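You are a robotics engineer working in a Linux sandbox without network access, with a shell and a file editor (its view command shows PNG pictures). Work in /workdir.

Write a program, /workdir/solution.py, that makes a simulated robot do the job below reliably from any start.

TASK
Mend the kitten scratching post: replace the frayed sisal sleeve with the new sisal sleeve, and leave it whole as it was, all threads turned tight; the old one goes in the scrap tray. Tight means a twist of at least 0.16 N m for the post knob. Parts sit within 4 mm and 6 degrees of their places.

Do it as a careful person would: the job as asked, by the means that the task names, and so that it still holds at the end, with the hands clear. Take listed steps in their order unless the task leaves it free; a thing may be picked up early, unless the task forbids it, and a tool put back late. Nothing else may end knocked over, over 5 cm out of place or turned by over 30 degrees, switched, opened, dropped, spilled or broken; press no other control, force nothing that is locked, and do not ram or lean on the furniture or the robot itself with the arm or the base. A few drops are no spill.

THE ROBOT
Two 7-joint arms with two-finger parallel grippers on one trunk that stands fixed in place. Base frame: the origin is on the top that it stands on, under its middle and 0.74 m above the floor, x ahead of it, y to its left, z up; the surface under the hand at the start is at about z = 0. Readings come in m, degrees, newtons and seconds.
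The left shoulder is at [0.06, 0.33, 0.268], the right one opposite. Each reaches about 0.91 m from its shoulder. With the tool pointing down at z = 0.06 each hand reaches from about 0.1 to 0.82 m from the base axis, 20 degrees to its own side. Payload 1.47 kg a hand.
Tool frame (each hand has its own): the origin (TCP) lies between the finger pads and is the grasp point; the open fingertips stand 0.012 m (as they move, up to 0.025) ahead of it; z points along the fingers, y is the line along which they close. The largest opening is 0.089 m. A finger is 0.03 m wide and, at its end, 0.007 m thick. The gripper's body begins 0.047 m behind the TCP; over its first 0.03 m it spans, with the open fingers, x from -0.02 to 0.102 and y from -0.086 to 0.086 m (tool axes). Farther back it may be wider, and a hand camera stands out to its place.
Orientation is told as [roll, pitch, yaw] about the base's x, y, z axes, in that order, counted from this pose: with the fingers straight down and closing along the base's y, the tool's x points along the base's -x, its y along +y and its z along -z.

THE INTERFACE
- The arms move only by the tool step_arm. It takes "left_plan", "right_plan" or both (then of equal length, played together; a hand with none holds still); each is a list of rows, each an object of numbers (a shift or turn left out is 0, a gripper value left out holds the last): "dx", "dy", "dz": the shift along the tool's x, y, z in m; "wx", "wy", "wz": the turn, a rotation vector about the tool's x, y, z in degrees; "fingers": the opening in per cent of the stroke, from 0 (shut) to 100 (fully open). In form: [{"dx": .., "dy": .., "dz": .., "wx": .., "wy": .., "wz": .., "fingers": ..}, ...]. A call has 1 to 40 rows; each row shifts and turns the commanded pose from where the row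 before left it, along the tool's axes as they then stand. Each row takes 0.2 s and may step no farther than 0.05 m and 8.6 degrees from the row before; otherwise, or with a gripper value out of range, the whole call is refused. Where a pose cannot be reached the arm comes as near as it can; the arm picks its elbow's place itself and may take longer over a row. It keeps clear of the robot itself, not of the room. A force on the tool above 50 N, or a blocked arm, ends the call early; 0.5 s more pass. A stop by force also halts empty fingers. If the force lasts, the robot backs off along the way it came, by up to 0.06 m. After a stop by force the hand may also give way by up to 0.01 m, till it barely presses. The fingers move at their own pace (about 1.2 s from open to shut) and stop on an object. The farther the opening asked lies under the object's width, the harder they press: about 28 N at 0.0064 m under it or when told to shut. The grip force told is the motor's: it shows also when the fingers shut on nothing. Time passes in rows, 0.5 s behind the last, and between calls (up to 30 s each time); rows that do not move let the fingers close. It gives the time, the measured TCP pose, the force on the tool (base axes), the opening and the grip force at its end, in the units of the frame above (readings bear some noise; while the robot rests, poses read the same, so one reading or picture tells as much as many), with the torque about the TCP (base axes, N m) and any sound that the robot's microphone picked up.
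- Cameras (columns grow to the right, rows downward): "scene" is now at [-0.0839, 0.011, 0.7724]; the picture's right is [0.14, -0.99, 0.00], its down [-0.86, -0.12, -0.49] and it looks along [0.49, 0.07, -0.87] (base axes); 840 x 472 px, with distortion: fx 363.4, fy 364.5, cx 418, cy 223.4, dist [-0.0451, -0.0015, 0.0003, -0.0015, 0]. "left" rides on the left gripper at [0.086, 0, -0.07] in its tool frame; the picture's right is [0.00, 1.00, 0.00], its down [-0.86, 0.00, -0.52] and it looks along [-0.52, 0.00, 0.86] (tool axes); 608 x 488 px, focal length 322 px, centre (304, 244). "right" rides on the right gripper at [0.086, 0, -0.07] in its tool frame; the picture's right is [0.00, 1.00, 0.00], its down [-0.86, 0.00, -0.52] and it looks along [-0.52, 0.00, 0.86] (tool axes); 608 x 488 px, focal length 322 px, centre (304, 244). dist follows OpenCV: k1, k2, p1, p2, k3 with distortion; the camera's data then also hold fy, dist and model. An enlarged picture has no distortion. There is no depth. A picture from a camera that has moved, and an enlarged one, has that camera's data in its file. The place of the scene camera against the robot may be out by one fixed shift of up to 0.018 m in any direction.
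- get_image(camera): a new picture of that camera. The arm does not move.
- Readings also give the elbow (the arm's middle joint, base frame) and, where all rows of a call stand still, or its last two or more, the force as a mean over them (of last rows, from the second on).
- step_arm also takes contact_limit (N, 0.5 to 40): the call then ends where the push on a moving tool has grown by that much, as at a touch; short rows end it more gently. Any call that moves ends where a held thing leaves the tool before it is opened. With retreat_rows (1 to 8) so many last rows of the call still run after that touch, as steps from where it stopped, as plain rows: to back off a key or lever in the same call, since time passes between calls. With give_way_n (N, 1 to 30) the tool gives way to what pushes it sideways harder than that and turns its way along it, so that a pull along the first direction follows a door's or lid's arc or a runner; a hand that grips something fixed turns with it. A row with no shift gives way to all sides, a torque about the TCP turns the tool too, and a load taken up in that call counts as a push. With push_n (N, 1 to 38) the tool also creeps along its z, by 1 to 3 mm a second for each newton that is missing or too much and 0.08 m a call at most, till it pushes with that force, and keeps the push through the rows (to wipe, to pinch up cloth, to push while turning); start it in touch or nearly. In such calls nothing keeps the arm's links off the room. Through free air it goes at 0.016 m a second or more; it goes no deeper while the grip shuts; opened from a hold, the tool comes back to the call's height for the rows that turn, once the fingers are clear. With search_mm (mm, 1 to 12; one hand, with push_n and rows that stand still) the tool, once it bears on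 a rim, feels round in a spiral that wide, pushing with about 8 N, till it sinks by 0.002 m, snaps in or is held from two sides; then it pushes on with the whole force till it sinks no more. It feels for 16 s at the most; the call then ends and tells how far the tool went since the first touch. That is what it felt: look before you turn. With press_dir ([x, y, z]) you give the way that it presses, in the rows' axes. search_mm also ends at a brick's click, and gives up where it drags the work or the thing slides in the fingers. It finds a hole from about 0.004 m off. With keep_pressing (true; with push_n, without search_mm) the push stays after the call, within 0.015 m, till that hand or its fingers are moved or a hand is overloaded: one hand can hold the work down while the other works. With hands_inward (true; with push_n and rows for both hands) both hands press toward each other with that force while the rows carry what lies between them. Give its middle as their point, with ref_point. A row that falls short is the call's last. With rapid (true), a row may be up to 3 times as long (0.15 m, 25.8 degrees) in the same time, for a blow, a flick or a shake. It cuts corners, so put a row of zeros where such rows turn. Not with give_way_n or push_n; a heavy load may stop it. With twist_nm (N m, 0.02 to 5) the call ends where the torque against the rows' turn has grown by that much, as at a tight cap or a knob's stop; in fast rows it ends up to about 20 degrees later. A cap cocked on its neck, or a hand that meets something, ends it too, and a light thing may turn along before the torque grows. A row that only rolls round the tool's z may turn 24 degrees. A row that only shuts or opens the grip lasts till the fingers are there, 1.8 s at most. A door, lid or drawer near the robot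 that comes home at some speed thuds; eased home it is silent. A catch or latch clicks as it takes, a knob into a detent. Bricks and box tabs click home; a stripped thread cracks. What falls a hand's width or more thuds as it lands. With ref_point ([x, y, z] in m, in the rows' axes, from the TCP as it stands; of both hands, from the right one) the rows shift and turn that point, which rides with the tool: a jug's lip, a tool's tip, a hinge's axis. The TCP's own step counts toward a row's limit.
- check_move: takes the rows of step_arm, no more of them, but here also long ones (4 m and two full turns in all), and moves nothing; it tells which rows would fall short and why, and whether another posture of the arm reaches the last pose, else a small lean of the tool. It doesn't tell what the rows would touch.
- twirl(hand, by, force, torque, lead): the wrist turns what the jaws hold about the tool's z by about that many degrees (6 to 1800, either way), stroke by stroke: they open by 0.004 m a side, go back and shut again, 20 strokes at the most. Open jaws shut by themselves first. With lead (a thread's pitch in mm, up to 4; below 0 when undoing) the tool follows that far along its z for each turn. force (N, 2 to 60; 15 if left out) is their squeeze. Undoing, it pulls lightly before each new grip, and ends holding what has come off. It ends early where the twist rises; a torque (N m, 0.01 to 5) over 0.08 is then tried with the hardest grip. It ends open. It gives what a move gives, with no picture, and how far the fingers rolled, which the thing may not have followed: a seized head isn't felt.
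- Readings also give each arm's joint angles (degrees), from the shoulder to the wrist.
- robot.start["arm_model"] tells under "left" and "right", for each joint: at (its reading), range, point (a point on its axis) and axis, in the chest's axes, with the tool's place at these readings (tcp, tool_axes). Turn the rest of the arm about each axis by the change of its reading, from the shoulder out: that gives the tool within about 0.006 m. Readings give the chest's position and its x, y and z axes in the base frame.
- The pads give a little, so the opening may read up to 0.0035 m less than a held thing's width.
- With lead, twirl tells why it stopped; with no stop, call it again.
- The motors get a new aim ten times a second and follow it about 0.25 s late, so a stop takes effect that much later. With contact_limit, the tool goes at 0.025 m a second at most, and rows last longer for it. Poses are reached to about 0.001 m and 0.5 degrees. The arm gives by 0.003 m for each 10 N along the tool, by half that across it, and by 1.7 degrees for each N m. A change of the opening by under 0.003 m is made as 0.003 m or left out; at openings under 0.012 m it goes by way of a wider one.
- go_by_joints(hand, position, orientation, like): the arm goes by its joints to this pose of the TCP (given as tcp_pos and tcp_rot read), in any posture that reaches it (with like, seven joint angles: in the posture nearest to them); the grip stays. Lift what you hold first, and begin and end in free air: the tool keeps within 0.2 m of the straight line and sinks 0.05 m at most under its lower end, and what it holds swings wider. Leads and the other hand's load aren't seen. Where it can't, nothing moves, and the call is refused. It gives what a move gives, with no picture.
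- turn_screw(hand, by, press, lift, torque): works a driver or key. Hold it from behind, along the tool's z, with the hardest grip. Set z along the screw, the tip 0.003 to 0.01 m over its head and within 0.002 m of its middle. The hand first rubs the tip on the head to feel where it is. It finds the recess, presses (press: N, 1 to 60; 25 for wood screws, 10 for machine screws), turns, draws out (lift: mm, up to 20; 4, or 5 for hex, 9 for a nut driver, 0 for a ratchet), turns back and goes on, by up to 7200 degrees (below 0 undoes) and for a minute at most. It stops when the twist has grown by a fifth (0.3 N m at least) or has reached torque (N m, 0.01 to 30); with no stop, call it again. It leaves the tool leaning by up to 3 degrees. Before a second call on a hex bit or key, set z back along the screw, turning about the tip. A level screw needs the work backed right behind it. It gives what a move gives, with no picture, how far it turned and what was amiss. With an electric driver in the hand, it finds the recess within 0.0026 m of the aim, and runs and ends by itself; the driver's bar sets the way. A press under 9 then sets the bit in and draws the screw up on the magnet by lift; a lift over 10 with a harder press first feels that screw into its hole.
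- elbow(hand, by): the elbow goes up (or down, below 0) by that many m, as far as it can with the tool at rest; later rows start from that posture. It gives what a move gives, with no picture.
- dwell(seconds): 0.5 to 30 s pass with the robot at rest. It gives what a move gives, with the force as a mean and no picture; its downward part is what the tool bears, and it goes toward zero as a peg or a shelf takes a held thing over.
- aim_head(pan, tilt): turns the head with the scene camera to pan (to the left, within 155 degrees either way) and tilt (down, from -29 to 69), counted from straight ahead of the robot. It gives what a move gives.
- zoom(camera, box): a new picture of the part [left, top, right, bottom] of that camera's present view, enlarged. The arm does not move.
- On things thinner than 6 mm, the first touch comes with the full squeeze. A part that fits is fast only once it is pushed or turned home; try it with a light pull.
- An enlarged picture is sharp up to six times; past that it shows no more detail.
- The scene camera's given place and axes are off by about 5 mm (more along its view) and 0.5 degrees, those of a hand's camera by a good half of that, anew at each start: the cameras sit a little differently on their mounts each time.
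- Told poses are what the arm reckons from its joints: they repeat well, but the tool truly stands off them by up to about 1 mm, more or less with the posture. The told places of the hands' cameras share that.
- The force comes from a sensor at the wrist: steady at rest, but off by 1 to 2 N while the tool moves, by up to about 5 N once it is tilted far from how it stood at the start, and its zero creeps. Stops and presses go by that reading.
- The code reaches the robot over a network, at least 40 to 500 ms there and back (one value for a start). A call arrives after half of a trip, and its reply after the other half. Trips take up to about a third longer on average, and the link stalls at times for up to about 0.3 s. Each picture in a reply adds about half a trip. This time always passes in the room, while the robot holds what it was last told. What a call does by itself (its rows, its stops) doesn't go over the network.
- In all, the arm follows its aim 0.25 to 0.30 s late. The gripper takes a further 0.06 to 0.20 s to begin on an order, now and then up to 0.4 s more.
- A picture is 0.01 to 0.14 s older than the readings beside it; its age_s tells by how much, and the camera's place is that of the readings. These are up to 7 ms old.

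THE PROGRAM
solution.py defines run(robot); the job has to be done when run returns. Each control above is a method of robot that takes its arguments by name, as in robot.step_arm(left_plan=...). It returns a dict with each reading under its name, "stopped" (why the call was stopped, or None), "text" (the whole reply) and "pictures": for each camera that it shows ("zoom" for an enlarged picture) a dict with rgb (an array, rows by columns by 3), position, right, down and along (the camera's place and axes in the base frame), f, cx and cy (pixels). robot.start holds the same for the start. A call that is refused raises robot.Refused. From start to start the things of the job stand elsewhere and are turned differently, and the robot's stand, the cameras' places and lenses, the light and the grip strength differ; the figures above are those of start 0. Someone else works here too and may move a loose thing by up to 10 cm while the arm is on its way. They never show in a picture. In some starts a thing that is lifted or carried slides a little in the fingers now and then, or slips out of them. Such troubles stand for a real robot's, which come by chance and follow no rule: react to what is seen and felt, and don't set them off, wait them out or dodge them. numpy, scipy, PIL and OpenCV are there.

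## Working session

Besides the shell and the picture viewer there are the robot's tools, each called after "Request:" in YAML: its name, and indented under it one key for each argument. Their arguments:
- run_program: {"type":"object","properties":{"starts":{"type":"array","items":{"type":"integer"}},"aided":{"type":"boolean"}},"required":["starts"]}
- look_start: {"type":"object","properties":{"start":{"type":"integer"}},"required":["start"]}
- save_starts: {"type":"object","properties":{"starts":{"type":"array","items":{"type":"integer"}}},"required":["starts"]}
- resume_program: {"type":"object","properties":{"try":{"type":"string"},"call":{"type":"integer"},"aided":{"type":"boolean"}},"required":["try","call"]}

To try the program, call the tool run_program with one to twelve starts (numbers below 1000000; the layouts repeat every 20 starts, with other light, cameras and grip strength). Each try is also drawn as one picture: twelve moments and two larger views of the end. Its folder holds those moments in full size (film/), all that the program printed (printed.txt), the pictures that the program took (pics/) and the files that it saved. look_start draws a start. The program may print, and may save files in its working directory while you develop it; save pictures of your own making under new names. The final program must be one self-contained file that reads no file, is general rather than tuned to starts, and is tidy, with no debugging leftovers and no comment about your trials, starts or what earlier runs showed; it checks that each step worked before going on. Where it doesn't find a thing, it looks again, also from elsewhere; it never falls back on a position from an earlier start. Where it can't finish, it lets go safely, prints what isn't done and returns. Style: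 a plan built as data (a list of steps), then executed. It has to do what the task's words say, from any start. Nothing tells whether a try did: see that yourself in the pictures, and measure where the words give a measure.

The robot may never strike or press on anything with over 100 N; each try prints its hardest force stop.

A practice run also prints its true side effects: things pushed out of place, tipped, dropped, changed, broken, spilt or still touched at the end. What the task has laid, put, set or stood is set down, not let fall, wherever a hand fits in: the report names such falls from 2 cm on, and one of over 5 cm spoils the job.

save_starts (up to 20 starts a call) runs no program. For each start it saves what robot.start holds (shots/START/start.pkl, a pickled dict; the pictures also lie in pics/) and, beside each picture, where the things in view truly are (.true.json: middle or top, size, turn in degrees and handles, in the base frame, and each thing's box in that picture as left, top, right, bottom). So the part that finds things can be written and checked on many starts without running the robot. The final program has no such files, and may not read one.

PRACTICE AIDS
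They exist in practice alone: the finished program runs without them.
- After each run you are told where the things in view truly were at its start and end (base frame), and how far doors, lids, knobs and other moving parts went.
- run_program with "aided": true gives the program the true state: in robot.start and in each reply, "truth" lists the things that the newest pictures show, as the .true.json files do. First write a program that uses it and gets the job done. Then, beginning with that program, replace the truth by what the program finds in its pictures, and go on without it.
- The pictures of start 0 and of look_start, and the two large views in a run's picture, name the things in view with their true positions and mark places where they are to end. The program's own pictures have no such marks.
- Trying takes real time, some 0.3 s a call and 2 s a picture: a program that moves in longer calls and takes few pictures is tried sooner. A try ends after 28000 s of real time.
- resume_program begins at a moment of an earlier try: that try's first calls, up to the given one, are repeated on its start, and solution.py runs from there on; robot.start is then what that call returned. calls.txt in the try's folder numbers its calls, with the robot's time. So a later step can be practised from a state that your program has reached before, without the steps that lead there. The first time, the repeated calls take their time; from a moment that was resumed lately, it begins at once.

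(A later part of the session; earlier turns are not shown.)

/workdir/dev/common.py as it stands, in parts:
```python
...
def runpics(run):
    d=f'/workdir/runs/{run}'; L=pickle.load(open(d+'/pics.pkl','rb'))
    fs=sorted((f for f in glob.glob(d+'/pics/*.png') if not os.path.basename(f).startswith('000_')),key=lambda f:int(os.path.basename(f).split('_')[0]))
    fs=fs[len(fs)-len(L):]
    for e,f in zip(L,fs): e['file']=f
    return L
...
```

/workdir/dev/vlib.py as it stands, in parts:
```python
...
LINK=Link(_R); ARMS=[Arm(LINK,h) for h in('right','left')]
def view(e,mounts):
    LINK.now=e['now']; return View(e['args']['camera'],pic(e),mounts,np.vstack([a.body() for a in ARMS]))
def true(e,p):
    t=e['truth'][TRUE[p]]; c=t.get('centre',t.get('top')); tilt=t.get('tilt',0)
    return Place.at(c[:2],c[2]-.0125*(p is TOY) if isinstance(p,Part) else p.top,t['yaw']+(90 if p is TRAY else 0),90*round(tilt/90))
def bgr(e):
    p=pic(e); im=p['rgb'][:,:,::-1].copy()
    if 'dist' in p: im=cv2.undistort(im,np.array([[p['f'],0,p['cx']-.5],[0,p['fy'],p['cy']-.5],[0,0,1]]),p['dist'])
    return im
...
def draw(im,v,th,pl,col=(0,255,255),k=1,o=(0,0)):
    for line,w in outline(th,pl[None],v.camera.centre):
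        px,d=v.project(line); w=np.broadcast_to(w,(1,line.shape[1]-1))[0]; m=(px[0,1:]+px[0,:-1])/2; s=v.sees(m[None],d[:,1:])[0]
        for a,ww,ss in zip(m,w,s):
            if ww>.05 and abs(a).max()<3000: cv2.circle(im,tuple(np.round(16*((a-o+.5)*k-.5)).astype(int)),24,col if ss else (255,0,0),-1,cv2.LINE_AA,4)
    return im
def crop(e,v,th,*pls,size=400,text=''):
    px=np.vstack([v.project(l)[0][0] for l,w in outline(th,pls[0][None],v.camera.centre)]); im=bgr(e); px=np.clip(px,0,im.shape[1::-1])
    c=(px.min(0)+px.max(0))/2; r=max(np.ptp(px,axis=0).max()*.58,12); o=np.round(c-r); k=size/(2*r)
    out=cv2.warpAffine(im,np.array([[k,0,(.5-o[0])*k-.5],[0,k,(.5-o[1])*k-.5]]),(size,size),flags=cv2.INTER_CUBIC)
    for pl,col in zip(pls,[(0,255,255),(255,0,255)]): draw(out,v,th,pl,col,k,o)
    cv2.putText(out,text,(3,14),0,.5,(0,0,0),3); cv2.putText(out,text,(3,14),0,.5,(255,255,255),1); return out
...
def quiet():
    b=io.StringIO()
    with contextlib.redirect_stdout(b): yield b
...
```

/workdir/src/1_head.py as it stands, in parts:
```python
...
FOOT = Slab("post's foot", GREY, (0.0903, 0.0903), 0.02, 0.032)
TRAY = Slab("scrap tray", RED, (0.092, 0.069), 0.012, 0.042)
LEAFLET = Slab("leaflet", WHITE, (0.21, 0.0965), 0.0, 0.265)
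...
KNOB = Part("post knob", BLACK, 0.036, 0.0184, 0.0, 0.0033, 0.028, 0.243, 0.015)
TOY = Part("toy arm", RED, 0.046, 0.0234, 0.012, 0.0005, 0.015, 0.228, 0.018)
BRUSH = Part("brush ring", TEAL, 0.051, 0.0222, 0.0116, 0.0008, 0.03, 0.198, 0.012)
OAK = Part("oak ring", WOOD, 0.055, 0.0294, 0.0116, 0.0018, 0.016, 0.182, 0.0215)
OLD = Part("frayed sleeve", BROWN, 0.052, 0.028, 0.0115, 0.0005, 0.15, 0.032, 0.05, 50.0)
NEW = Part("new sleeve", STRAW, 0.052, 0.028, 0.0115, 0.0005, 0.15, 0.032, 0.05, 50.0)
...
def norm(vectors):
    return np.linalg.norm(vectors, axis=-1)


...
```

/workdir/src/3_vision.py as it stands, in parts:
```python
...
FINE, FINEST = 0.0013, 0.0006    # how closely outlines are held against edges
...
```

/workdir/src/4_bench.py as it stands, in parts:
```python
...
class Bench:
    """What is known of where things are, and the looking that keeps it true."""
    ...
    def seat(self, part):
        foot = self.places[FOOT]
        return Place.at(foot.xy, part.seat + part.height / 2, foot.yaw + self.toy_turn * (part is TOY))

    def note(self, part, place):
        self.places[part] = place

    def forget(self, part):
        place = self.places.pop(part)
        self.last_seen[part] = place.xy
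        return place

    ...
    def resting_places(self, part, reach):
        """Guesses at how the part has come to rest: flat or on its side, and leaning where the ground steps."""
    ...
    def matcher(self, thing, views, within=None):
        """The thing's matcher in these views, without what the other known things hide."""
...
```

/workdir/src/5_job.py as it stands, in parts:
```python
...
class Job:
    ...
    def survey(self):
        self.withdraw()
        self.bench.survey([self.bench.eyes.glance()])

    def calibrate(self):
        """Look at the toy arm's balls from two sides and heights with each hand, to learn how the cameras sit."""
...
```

```bash
cd /workdir && cat dev/spy.py dev/marks.py dev/vlib.py dev/sm.sh dev/lg.sh dev/ed.py; ls runs | tail; ls runs/016_start9
```

```text
# ---- dev wrapper
import pickle as _pk, io as _io, contextlib as _cl, traceback as _tb, time as _tm
class _Spy:
    def __init__(s,r):
        s.r=r; s.Refused=r.Refused; s.start=r.start; s.T={}; s.tag=''; s.n=0; s.log=[]; s.now=r.start; s.note(r.start)
        if 'arm_model' not in s.start: s.start=dict(s.start,arm_model=_ARM_MODEL)
    def note(s,o):
        for t in o.get('truth') or []:
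            old=s.T.get(t['name']); s.T[t['name']]=t
            k=lambda t:(t.get('centre',t.get('top')),t['yaw'],t.get('tilt'))
            if old and (max(abs(a-b) for a,b in zip(k(old)[0],k(t)[0]))>.0005 or abs(wrap(old['yaw']-t['yaw']))>.5 or old.get('tilt')!=t.get('tilt')): print('      T',t['name'],*k(t))
    def __getattr__(s,name):
        def f(**k):
            o=getattr(s.r,name)(**k); s.n+=1
            if 'left_tcp_pos' in o:
                s.now=o; h=k.get('hand') or ('left' if 'left_plan' in k else 'right')
                ex=[l for l in o['text'].split('\n') if not l.startswith(('left','right','chest','head','t:','stopped'))]
                print(f"   #{s.n} {name[:5]} {h[0]} t{o['t']}",o[h+'_tcp_pos'],o[h+'_tcp_rot'],'F',o[h+'_wrist_force'],'w',o[h+'_width'],o[h+'_grasp_force'],'q',[round(x) for x in o[h+'_joint angles']],(o['stopped'] or '').replace('the force on the tool changed by as much as was asked','TOUCH').split(';')[0],*ex)
            elif name=='check_move': print(f'   #{s.n} check',o['text'][:150])
            else:
                print(f'   #{s.n} pic{len(s.log)}',k,s.tag)
            s.note(o)
            for p in (o.get('pictures') or {}).values():
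                s.log.append(dict(tag=s.tag,n=s.n,args=k,cam={a:b for a,b in p.items() if a!='rgb'},truth=dict(s.T),seen=[t['name'] for t in o.get('truth') or []],now={a:b for a,b in s.now.items() if a not in('pictures','text','truth')}))
            if _STRIP: o={a:b for a,b in o.items() if a!='truth'}
            return o
        return f
_run=run
def run(robot):
    global SPY
    SPY=spy=_Spy(robot); buf=_io.StringIO(); t0=_tm.time()
    try:
        with _cl.redirect_stdout(buf):
            try: _run(spy)
            except Exception: print('CRASH',_tb.format_exc())
    finally:
        open('log.txt','w').write(buf.getvalue()); _pk.dump(spy.log,open('pics.pkl','wb'))
        print('\n'.join(l[:200] for l in buf.getvalue().split('\n') if l and not l.startswith(('  ','==')))[-700:], 'real %d s'%(_tm.time()-t0))

_att=attempt
def attempt(job,title,*a): print('==',title,job.arm.link.now['t']); SPY.tag=title; return _att(job,title,*a)
def _tagged(cls,name):
    f=getattr(cls,name)
    def g(s,*a,**k):
        old=SPY.tag; SPY.tag=name+(' '+a[0].name if a and hasattr(a[0],'name') else '')
        try: return f(s,*a,**k)
        finally: SPY.tag=old
    setattr(cls,name,g)
for _n in ('confirm','in_hand','search','look_over'): _tagged(Bench,_n)
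for _n in ('find','lift','calibrate','survey'): _tagged(Job,_n)
import sys,glob; sys.path.insert(0,'/workdir/dev')
from common import *; from mont import mont
np.set_printoptions(suppress=True,precision=3,linewidth=200)
for f in sorted(glob.glob('/workdir/src/*.py')): exec(compile(open(f).read(),f,'exec'))
TRUE={KNOB:'post knob',TOY:'toy arm',BRUSH:'grooming brush ring',OAK:'oak ring',OLD:'frayed sisal sleeve',NEW:'new sisal sleeve',TRAY:'scrap tray inside',LEAFLET:'scratching post leaflet'}
class _R: start=load(0)[0]
LINK=Link(_R); ARMS=[Arm(LINK,h) for h in('right','left')]
def view(e,mounts):
    LINK.now=e['now']; return View(e['args']['camera'],pic(e),mounts,np.vstack([a.body() for a in ARMS]))
def true(e,p):
    t=e['truth'][TRUE[p]]; c=t.get('centre',t.get('top')); tilt=t.get('tilt',0)
    return Place.at(c[:2],c[2]-.0125*(p is TOY) if isinstance(p,Part) else p.top,t['yaw']+(90 if p is TRAY else 0),90*round(tilt/90))
def bgr(e):
    p=pic(e); im=p['rgb'][:,:,::-1].copy()
    if 'dist' in p: im=cv2.undistort(im,np.array([[p['f'],0,p['cx']-.5],[0,p['fy'],p['cy']-.5],[0,0,1]]),p['dist'])
    return im
import pickle
MOUNTS={r:{n:nudge(x) for n,x in m.items()} for r,m in pickle.load(open('/workdir/dev/mounts.pkl','rb')).items()}
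def draw(im,v,th,pl,col=(0,255,255),k=1,o=(0,0)):
    for line,w in outline(th,pl[None],v.camera.centre):
        px,d=v.project(line); w=np.broadcast_to(w,(1,line.shape[1]-1))[0]; m=(px[0,1:]+px[0,:-1])/2; s=v.sees(m[None],d[:,1:])[0]
        for a,ww,ss in zip(m,w,s):
            if ww>.05 and abs(a).max()<3000: cv2.circle(im,tuple(np.round(16*((a-o+.5)*k-.5)).astype(int)),24,col if ss else (255,0,0),-1,cv2.LINE_AA,4)
    return im
def crop(e,v,th,*pls,size=400,text=''):
    px=np.vstack([v.project(l)[0][0] for l,w in outline(th,pls[0][None],v.camera.centre)]); im=bgr(e); px=np.clip(px,0,im.shape[1::-1])
    c=(px.min(0)+px.max(0))/2; r=max(np.ptp(px,axis=0).max()*.58,12); o=np.round(c-r); k=size/(2*r)
    out=cv2.warpAffine(im,np.array([[k,0,(.5-o[0])*k-.5],[0,k,(.5-o[1])*k-.5]]),(size,size),flags=cv2.INTER_CUBIC)
    for pl,col in zip(pls,[(0,255,255),(255,0,255)]): draw(out,v,th,pl,col,k,o)
    cv2.putText(out,text,(3,14),0,.5,(0,0,0),3); cv2.putText(out,text,(3,14),0,.5,(255,255,255),1); return out
import io,contextlib,time
@contextlib.contextmanager
def quiet():
    b=io.StringIO()
    with contextlib.redirect_stdout(b): yield b
def setup(run):
    L=runpics(run); b=Bench(LINK,ARMS); M=b.eyes.mounts
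    S=[view(e,M) for e in L if e['args']['camera']=='scene'][:2]; H=[view(e,M) for e in L if e['tag'] in('hand','calib')][:8]
    with quiet() as b.said: b.survey(S[:1]); b.arms=[a for a in ARMS if any(h.name==a.side for h in H)]; b.calibrate(H+S); b.arms=ARMS
    return L,b,H,S
#!/bin/bash
# sm.sh run : step-level summary
grep -v "^   #\|^      T\|^  survey" /workdir/runs/$1/log.txt | sed 's/^  //; s/-0\.0 /0 /g; s/ 0\.0 / 0 /g; s/ -*0\.0$/ 0/; s/recheck/rc/; s/  */ /g' | cut -c1-110 | awk '/^==/{printf "\n%s:",$0; next} {printf " {%s}",$0}'; echo
#!/bin/bash
# lg.sh run pattern before after  -> compact log
grep -m1 -B$3 -A$4 "$2" /workdir/runs/$1/log.txt | grep -v " pic[0-9]\|check ev" | sed 's/step_ //; s/stopped in row \([0-9]*\) ([a-z]* hand)/r\1/; s/, /,/g; s/^ *//' | if [ -z "$5" ]; then sed 's/ q \[[^]]*\]//'; else cat; fi | cut -c1-200
def sub(f,a,b):
    f='/workdir/'+f; s=open(f).read(); assert s.count(a)==1,(f,a,s.count(a)); open(f,'w').write(s.replace(a,b))
def between(f,a,b,new):
    f='/workdir/'+f; s=open(f).read(); i=s.index(a); j=s.index(b,i+1) if b else len(s); open(f,'w').write(s[:i]+new+s[j:])
012_start6
013_start3
014_start3
015_start0
015_start1
015_start5
015_start9
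016_start0
016_start1
016_start9
calls.txt
film
film.png
log.txt
pics
pics.pkl
printed.txt
solution.py
```

```bash
cd /workdir && cat dev/common.py; grep -n "calibrated\|search\|confirm oak\|==" runs/016_start9/log.txt | grep -v "pic[0-9]" | cut -c1-260 | head -60; grep -n "pic[0-9]" runs/016_start9/log.txt | grep -i "oak" | cut -c1-120 | head -40
```

```text
import pickle,json,numpy as np
def load(s):
    d=pickle.load(open(f'/workdir/shots/{s}/start.pkl','rb'))
    T={}
    for c in ['scene','left','right']:
        for o in json.load(open(f'/workdir/shots/{s}/pics/000_{c}.true.json'))['things']: T[o['name']]=o
    return d,T
import glob,cv2,os
def runpics(run):
    d=f'/workdir/runs/{run}'; L=pickle.load(open(d+'/pics.pkl','rb'))
    fs=sorted((f for f in glob.glob(d+'/pics/*.png') if not os.path.basename(f).startswith('000_')),key=lambda f:int(os.path.basename(f).split('_')[0]))
    fs=fs[len(fs)-len(L):]
    for e,f in zip(L,fs): e['file']=f
    return L
def pic(e): return dict(e['cam'],rgb=cv2.imread(e['file'])[:,:,::-1].copy())
1:== find the post, the tray and the leaflet 0.0
12:== measure the post and the cameras 15.9
44:  calibrated 19 [0.6 1.4 3.4] [-0.001, 0.0004, 0.0022, 0.0541, 0.27, 0.2538, 0.0005, -0.0007, 0.0032, -0.181, 0.3094, -0.0221, -0.0171, 0.002, 0.0128, -0.27, 0.0611, -0.0308]
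48:  search new sleeve 0.54 [ 0.6348 -0.017   0.085 ] 0 -0.1
49:== find the new sleeve 60.7
50:== unscrew the post knob and lay it aside 60.7
85:== lay the toy arm aside 297.4
118:== lay the brush ring aside 326.5
147:== lay the oak ring aside 357.7
174:  confirm oak ring 0.52 [0.6213 0.2481 0.008 ] 0 134.3
175:== lay the frayed sleeve in the scrap tray 389.9
212:== put the new sleeve on 432.2
232:== let go safely 458.5
236:== put the new sleeve on 460.8
250:  search new sleeve 0.49 [ 0.6326 -0.0156  0.085 ] 0 -1.0
296:== put the oak ring back 541.4
301:  confirm oak ring 0.51 [0.6215 0.248  0.008 ] 0 136.7
308:== let go safely 554.6
312:== put the oak ring back 558.7
317:  confirm oak ring 0.6 [0.6319 0.2018 0.008 ] 0 136.4
327:  search oak ring 0.21 [0.4658 0.0127 0.1813] 5 -0.4
334:  search oak ring 0.22 [0.4647 0.0105 0.1811] 9 -2.4
343:  search oak ring 0.21 [0.2099 0.2646 0.0275] 90 -2.5
352:  search oak ring 0.31 [0.4703 0.012  0.1745] 2 3.4
364:== let go safely 624.2
367:== put the oak ring back 627.4
377:== let go safely 635.6
380:== put the oak ring back 638.8
390:== let go safely 646.9
393:== put the oak ring back 650.2
403:== let go safely 658.5
406:== take the hands clear 661.7
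157:   #94 pic26 {'camera': 'left'} lift oak ring
160:   #96 pic27 {'camera': 'left'} in_hand oak ring
172:   #103 pic28 {'camera': 'left'} confirm oak ring
299:   #177 pic48 {'camera': 'left'} confirm oak ring
315:   #185 pic49 {'camera': 'left'} confirm oak ring
320:   #188 pic50 {'camera': 'left'} find oak ring
323:   #191 pic51 {'camera': 'left'} find oak ring
324:   #192 pic52 {'camera': 'scene', 'box': [330, 43, 624, 336]} search oak ring
330:   #195 pic53 {'camera': 'left'} find oak ring
331:   #196 pic54 {'camera': 'scene', 'box': [330, 43, 624, 336]} search oak ring
339:   #201 pic55 {'camera': 'right'} find oak ring
340:   #202 pic56 {'camera': 'scene', 'box': [330, 43, 624, 336]} search oak ring
348:   #207 pic57 {'camera': 'left'} find oak ring
349:   #208 pic58 {'camera': 'scene', 'box': [330, 43, 624, 336]} search oak ring
```

```bash
cd /workdir && cat >> dev/vlib.py <<'EOF'
def setup2(run):
    L=runpics(run); b=Bench(LINK,ARMS); M=b.eyes.mounts
    with quiet() as b.said:
        b.survey([view(e,M) for e in L if e['tag']=='survey'][:1]); b.calibrate([view(e,M) for e in L if e['tag']=='calibrate'])
    return L,b
EOF
cat > /tmp/t1.py <<'EOF'
exec(open('/workdir/dev/vlib.py').read())
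L,b=setup2('016_start9'); M=b.eyes.mounts
e=L[52]
for p in (KNOB,TOY,BRUSH,OLD): b.note(p,true(e,p))
b.note(NEW,b.seat(NEW)); b.note(OAK,true(e,OAK)); T=b.forget(OAK)
V=[view(L[i],M) for i in (50,51,52)]
for v in V: print(v.name, b.matcher(OAK,[v])(T[None],FINE), b.matcher(OAK,[v])(T[None],.0045))
m=b.matcher(OAK,V); print(m(T[None],FINE),m(T[None],.0045))
g=b.resting_places(OAK,.45); print(len(g.z)); d=norm(g.centre-T.centre)+(g.tilt>1); i=np.argsort(d)[:4]; print(d[i],g[i].centre,m(g[i],.0045))
ims=[draw(bgr(L[i]),v,OAK,T) for i,v in zip((50,51,52),V)]
cv2.imwrite('/tmp/m.png',np.hstack([cv2.resize(im,(int(im.shape[1]*488/im.shape[0]),488)) for im in ims]))
EOF
OMP_NUM_THREADS=1 python3 /tmp/t1.py
```

```text
Traceback (most recent call last):
  File "/tmp/t1.py", line 2, in <module>
    L,b=setup2('016_start9'); M=b.eyes.mounts
        ~~~~~~^^^^^^^^^^^^^^
  File "<string>", line 44, in setup2
  File "/workdir/src/4_bench.py", line 140, in survey
    place, score = locate(self.matcher(thing, views), guesses, (step / 2, step / 2, 0, 0, 0, 3))
                   ~~~~~~^^^^^^^^^^^^^^^^^^^^^^^^^^^^^^^^^^^^^^^^^^^^^^^^^^^^^^^^^^^^^^^^^^^^^^^
  File "/workdir/src/3_vision.py", line 233, in locate
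    scores, found = np.concatenate([measure(guesses[batch], 1.5 * np.median(freedom[:3])) for batch in batches]), []
                                    ~~~~~~~^^^^^^^^^^^^^^^^^^^^^^^^^^^^^^^^^^^^^^^^^^^^^^
  File "/workdir/src/3_vision.py", line 184, in measure
    fits, shows = np.concatenate([view.colour_at(places.points(marks), thing.colour) for view in views], 2)
                  ~~~~~~~~~~~~~~^^^^^^^^^^^^^^^^^^^^^^^^^^^^^^^^^^^^^^^^^^^^^^^^^^^^^^^^^^^^^^^^^^^^^^^^^^^
ValueError: need at least one array to concatenate
```

View /tmp/m.png

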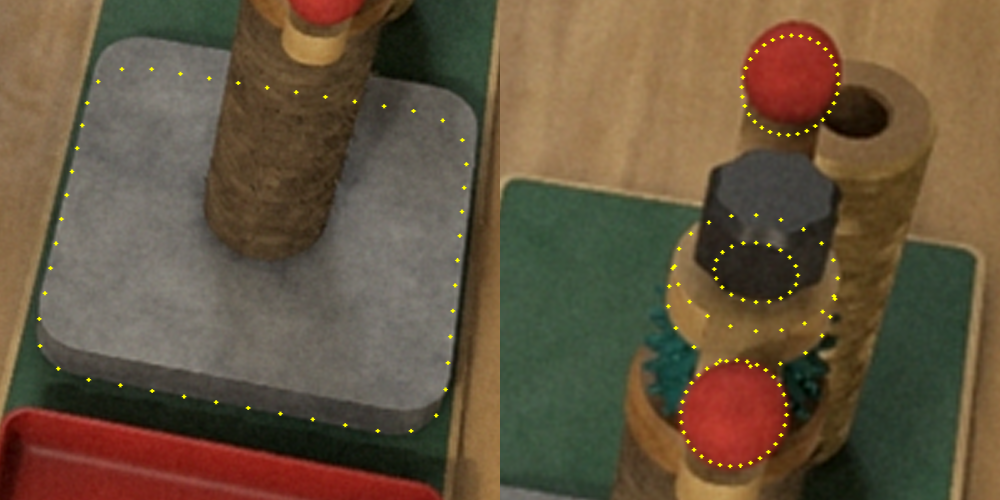

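```bash
cd /workdir && sed -i "s/if e\['tag'\]=='survey'\]/if e['tag'].startswith('find the post')]/; s/if e\['tag'\]=='calibrate'\]/if e['tag'].startswith('measure')]/" dev/vlib.py && OMP_NUM_THREADS=1 python3 /tmp/t1.py
```

```text
left [0.476] [0.231]
left [0.404] [0.227]
scene [-0.005] [0.009]
[0.272] [0.16]
101937
[0.003 0.006 0.006 0.008] [[0.629 0.2   0.008]
 [0.629 0.208 0.008]
 [0.637 0.2   0.008]
 [0.637 0.208 0.008]] [0.096 0.099 0.156 0.106]
```

View /tmp/m.png

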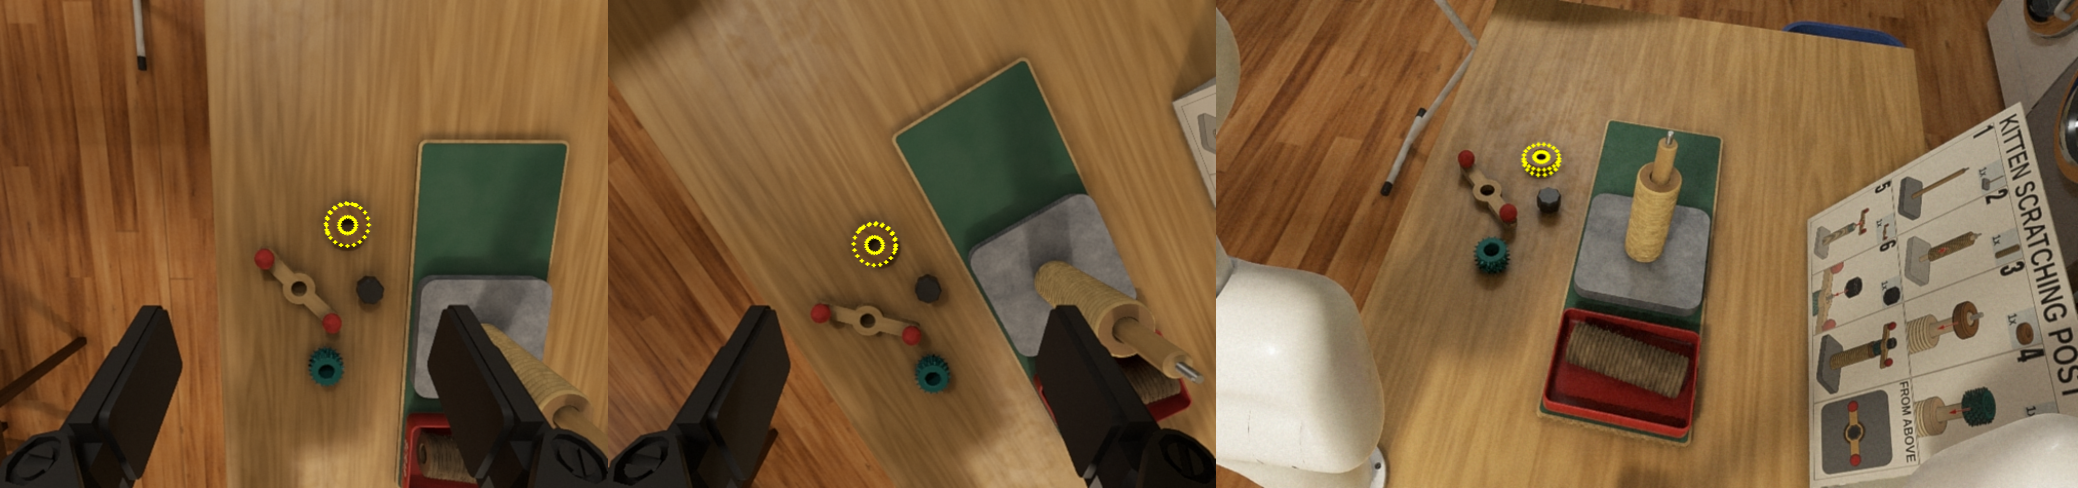

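```bash
cd /workdir && cat > /tmp/t2.py <<'EOF'
exec(open('/workdir/dev/vlib.py').read())
rows=[]
for run in ('016_start9','016_start0','016_start1'):
    L,b=setup2(run); M=b.eyes.mounts
    print([l for l in b.said.getvalue().split('\n') if 'calibrated' in l])
    e=[e for e in L if e['args']['camera']=='scene' and e['tag']=='look_over'][5]
    v=view(e,M); row=[]
    for p in (KNOB,TOY,OAK,TRAY):
        T=true(e,p); row.append(crop(e,v,p,T,size=300,text='%.2f'%matcher(p,[v])(T[None],FINE)[0]))
    row.append(crop(e,v,FOOT,b.places[FOOT],size=300)); row.append(crop(e,v,LEAFLET,b.places[LEAFLET],size=300))
    rows.append(np.hstack(row))
cv2.imwrite('/tmp/m.png',np.vstack(rows))
EOF
OMP_NUM_THREADS=1 python3 /tmp/t2.py
```

```text
['  calibrated 19 [0.6 1.4 3.4] [-0.001, 0.0004, 0.0022, 0.0575, 0.2689, 0.2562, 0.0005, -0.0007, 0.0032, -0.1811, 0.3042, -0.0193, -0.0171, 0.002, 0.0129, -0.2702, 0.0617, -0.0365]']
['  calibrated 19 [0.4 1.2 2.8] [-0.0016, -0.0007, 0.0003, -0.1591, -0.151, 0.008, 0.0004, 0.0004, 0.0025, -0.0048, 0.0954, 0.0321, 0.0092, -0.0005, 0.0001, 0.1486, -0.0862, 0.0419]']
['  calibrated 19 [0.4 1.2 2.9] [-0.0018, -0.002, -0.0061, 0.0292, -0.0793, -0.0114, 0.0005, 0.0012, -0.0002, 0.0489, 0.0379, -0.0108, 0.0002, 0.0, -0.0028, -0.0757, 0.2299, -0.1092]']
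```

View /tmp/m.png

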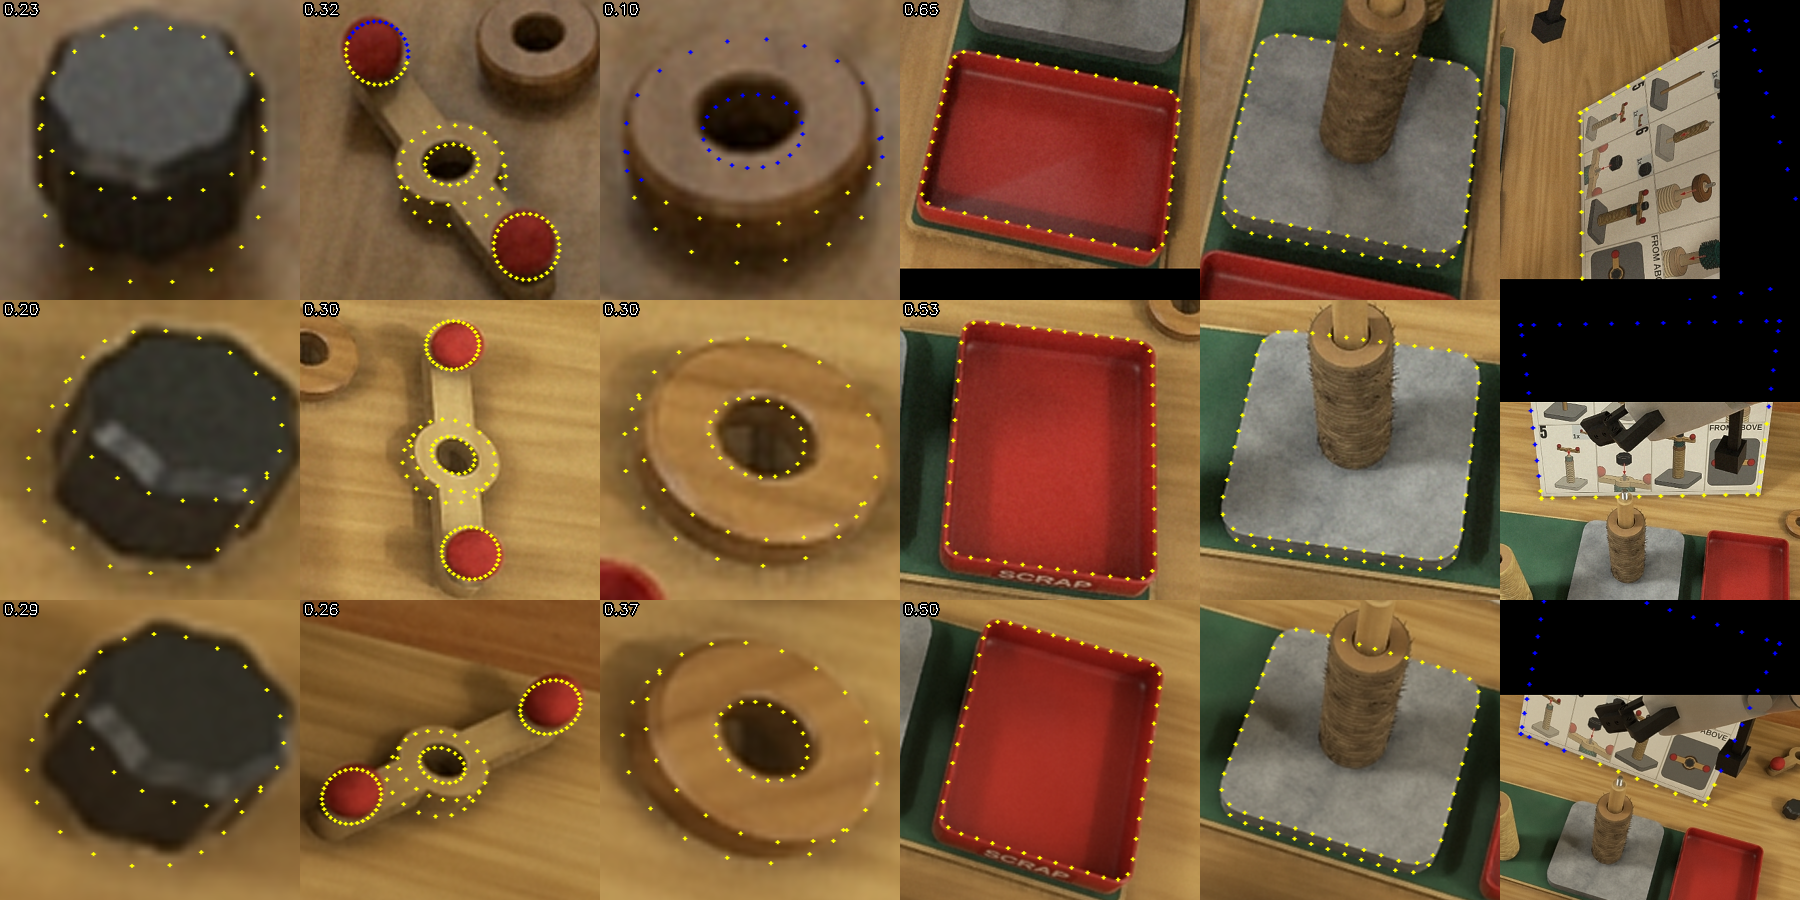

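```bash
cd /workdir && cat > /tmp/t3.py <<'EOF'
exec(open('/workdir/dev/vlib.py').read())
rows=[]
for run in ('016_start9','016_start0','016_start1'):
    L,b=setup2(run); M=b.eyes.mounts
    i=[i for i,e in enumerate(L) if e['args']['camera']!='scene' and e['tag']=='look_over'][0]
    row=[]
    for e in (L[i-1],L[i],L[i+2]):
        v=view(e,M); im=draw(bgr(e),v,TRAY,true(e,TRAY)); row.append(cv2.resize(im,(400 if v.name=='scene' else 498,400)))
    rows.append(np.hstack(row))
cv2.imwrite('/tmp/m.png',np.vstack(rows))
EOF
OMP_NUM_THREADS=1 python3 /tmp/t3.py
```

```text
(no output)
```

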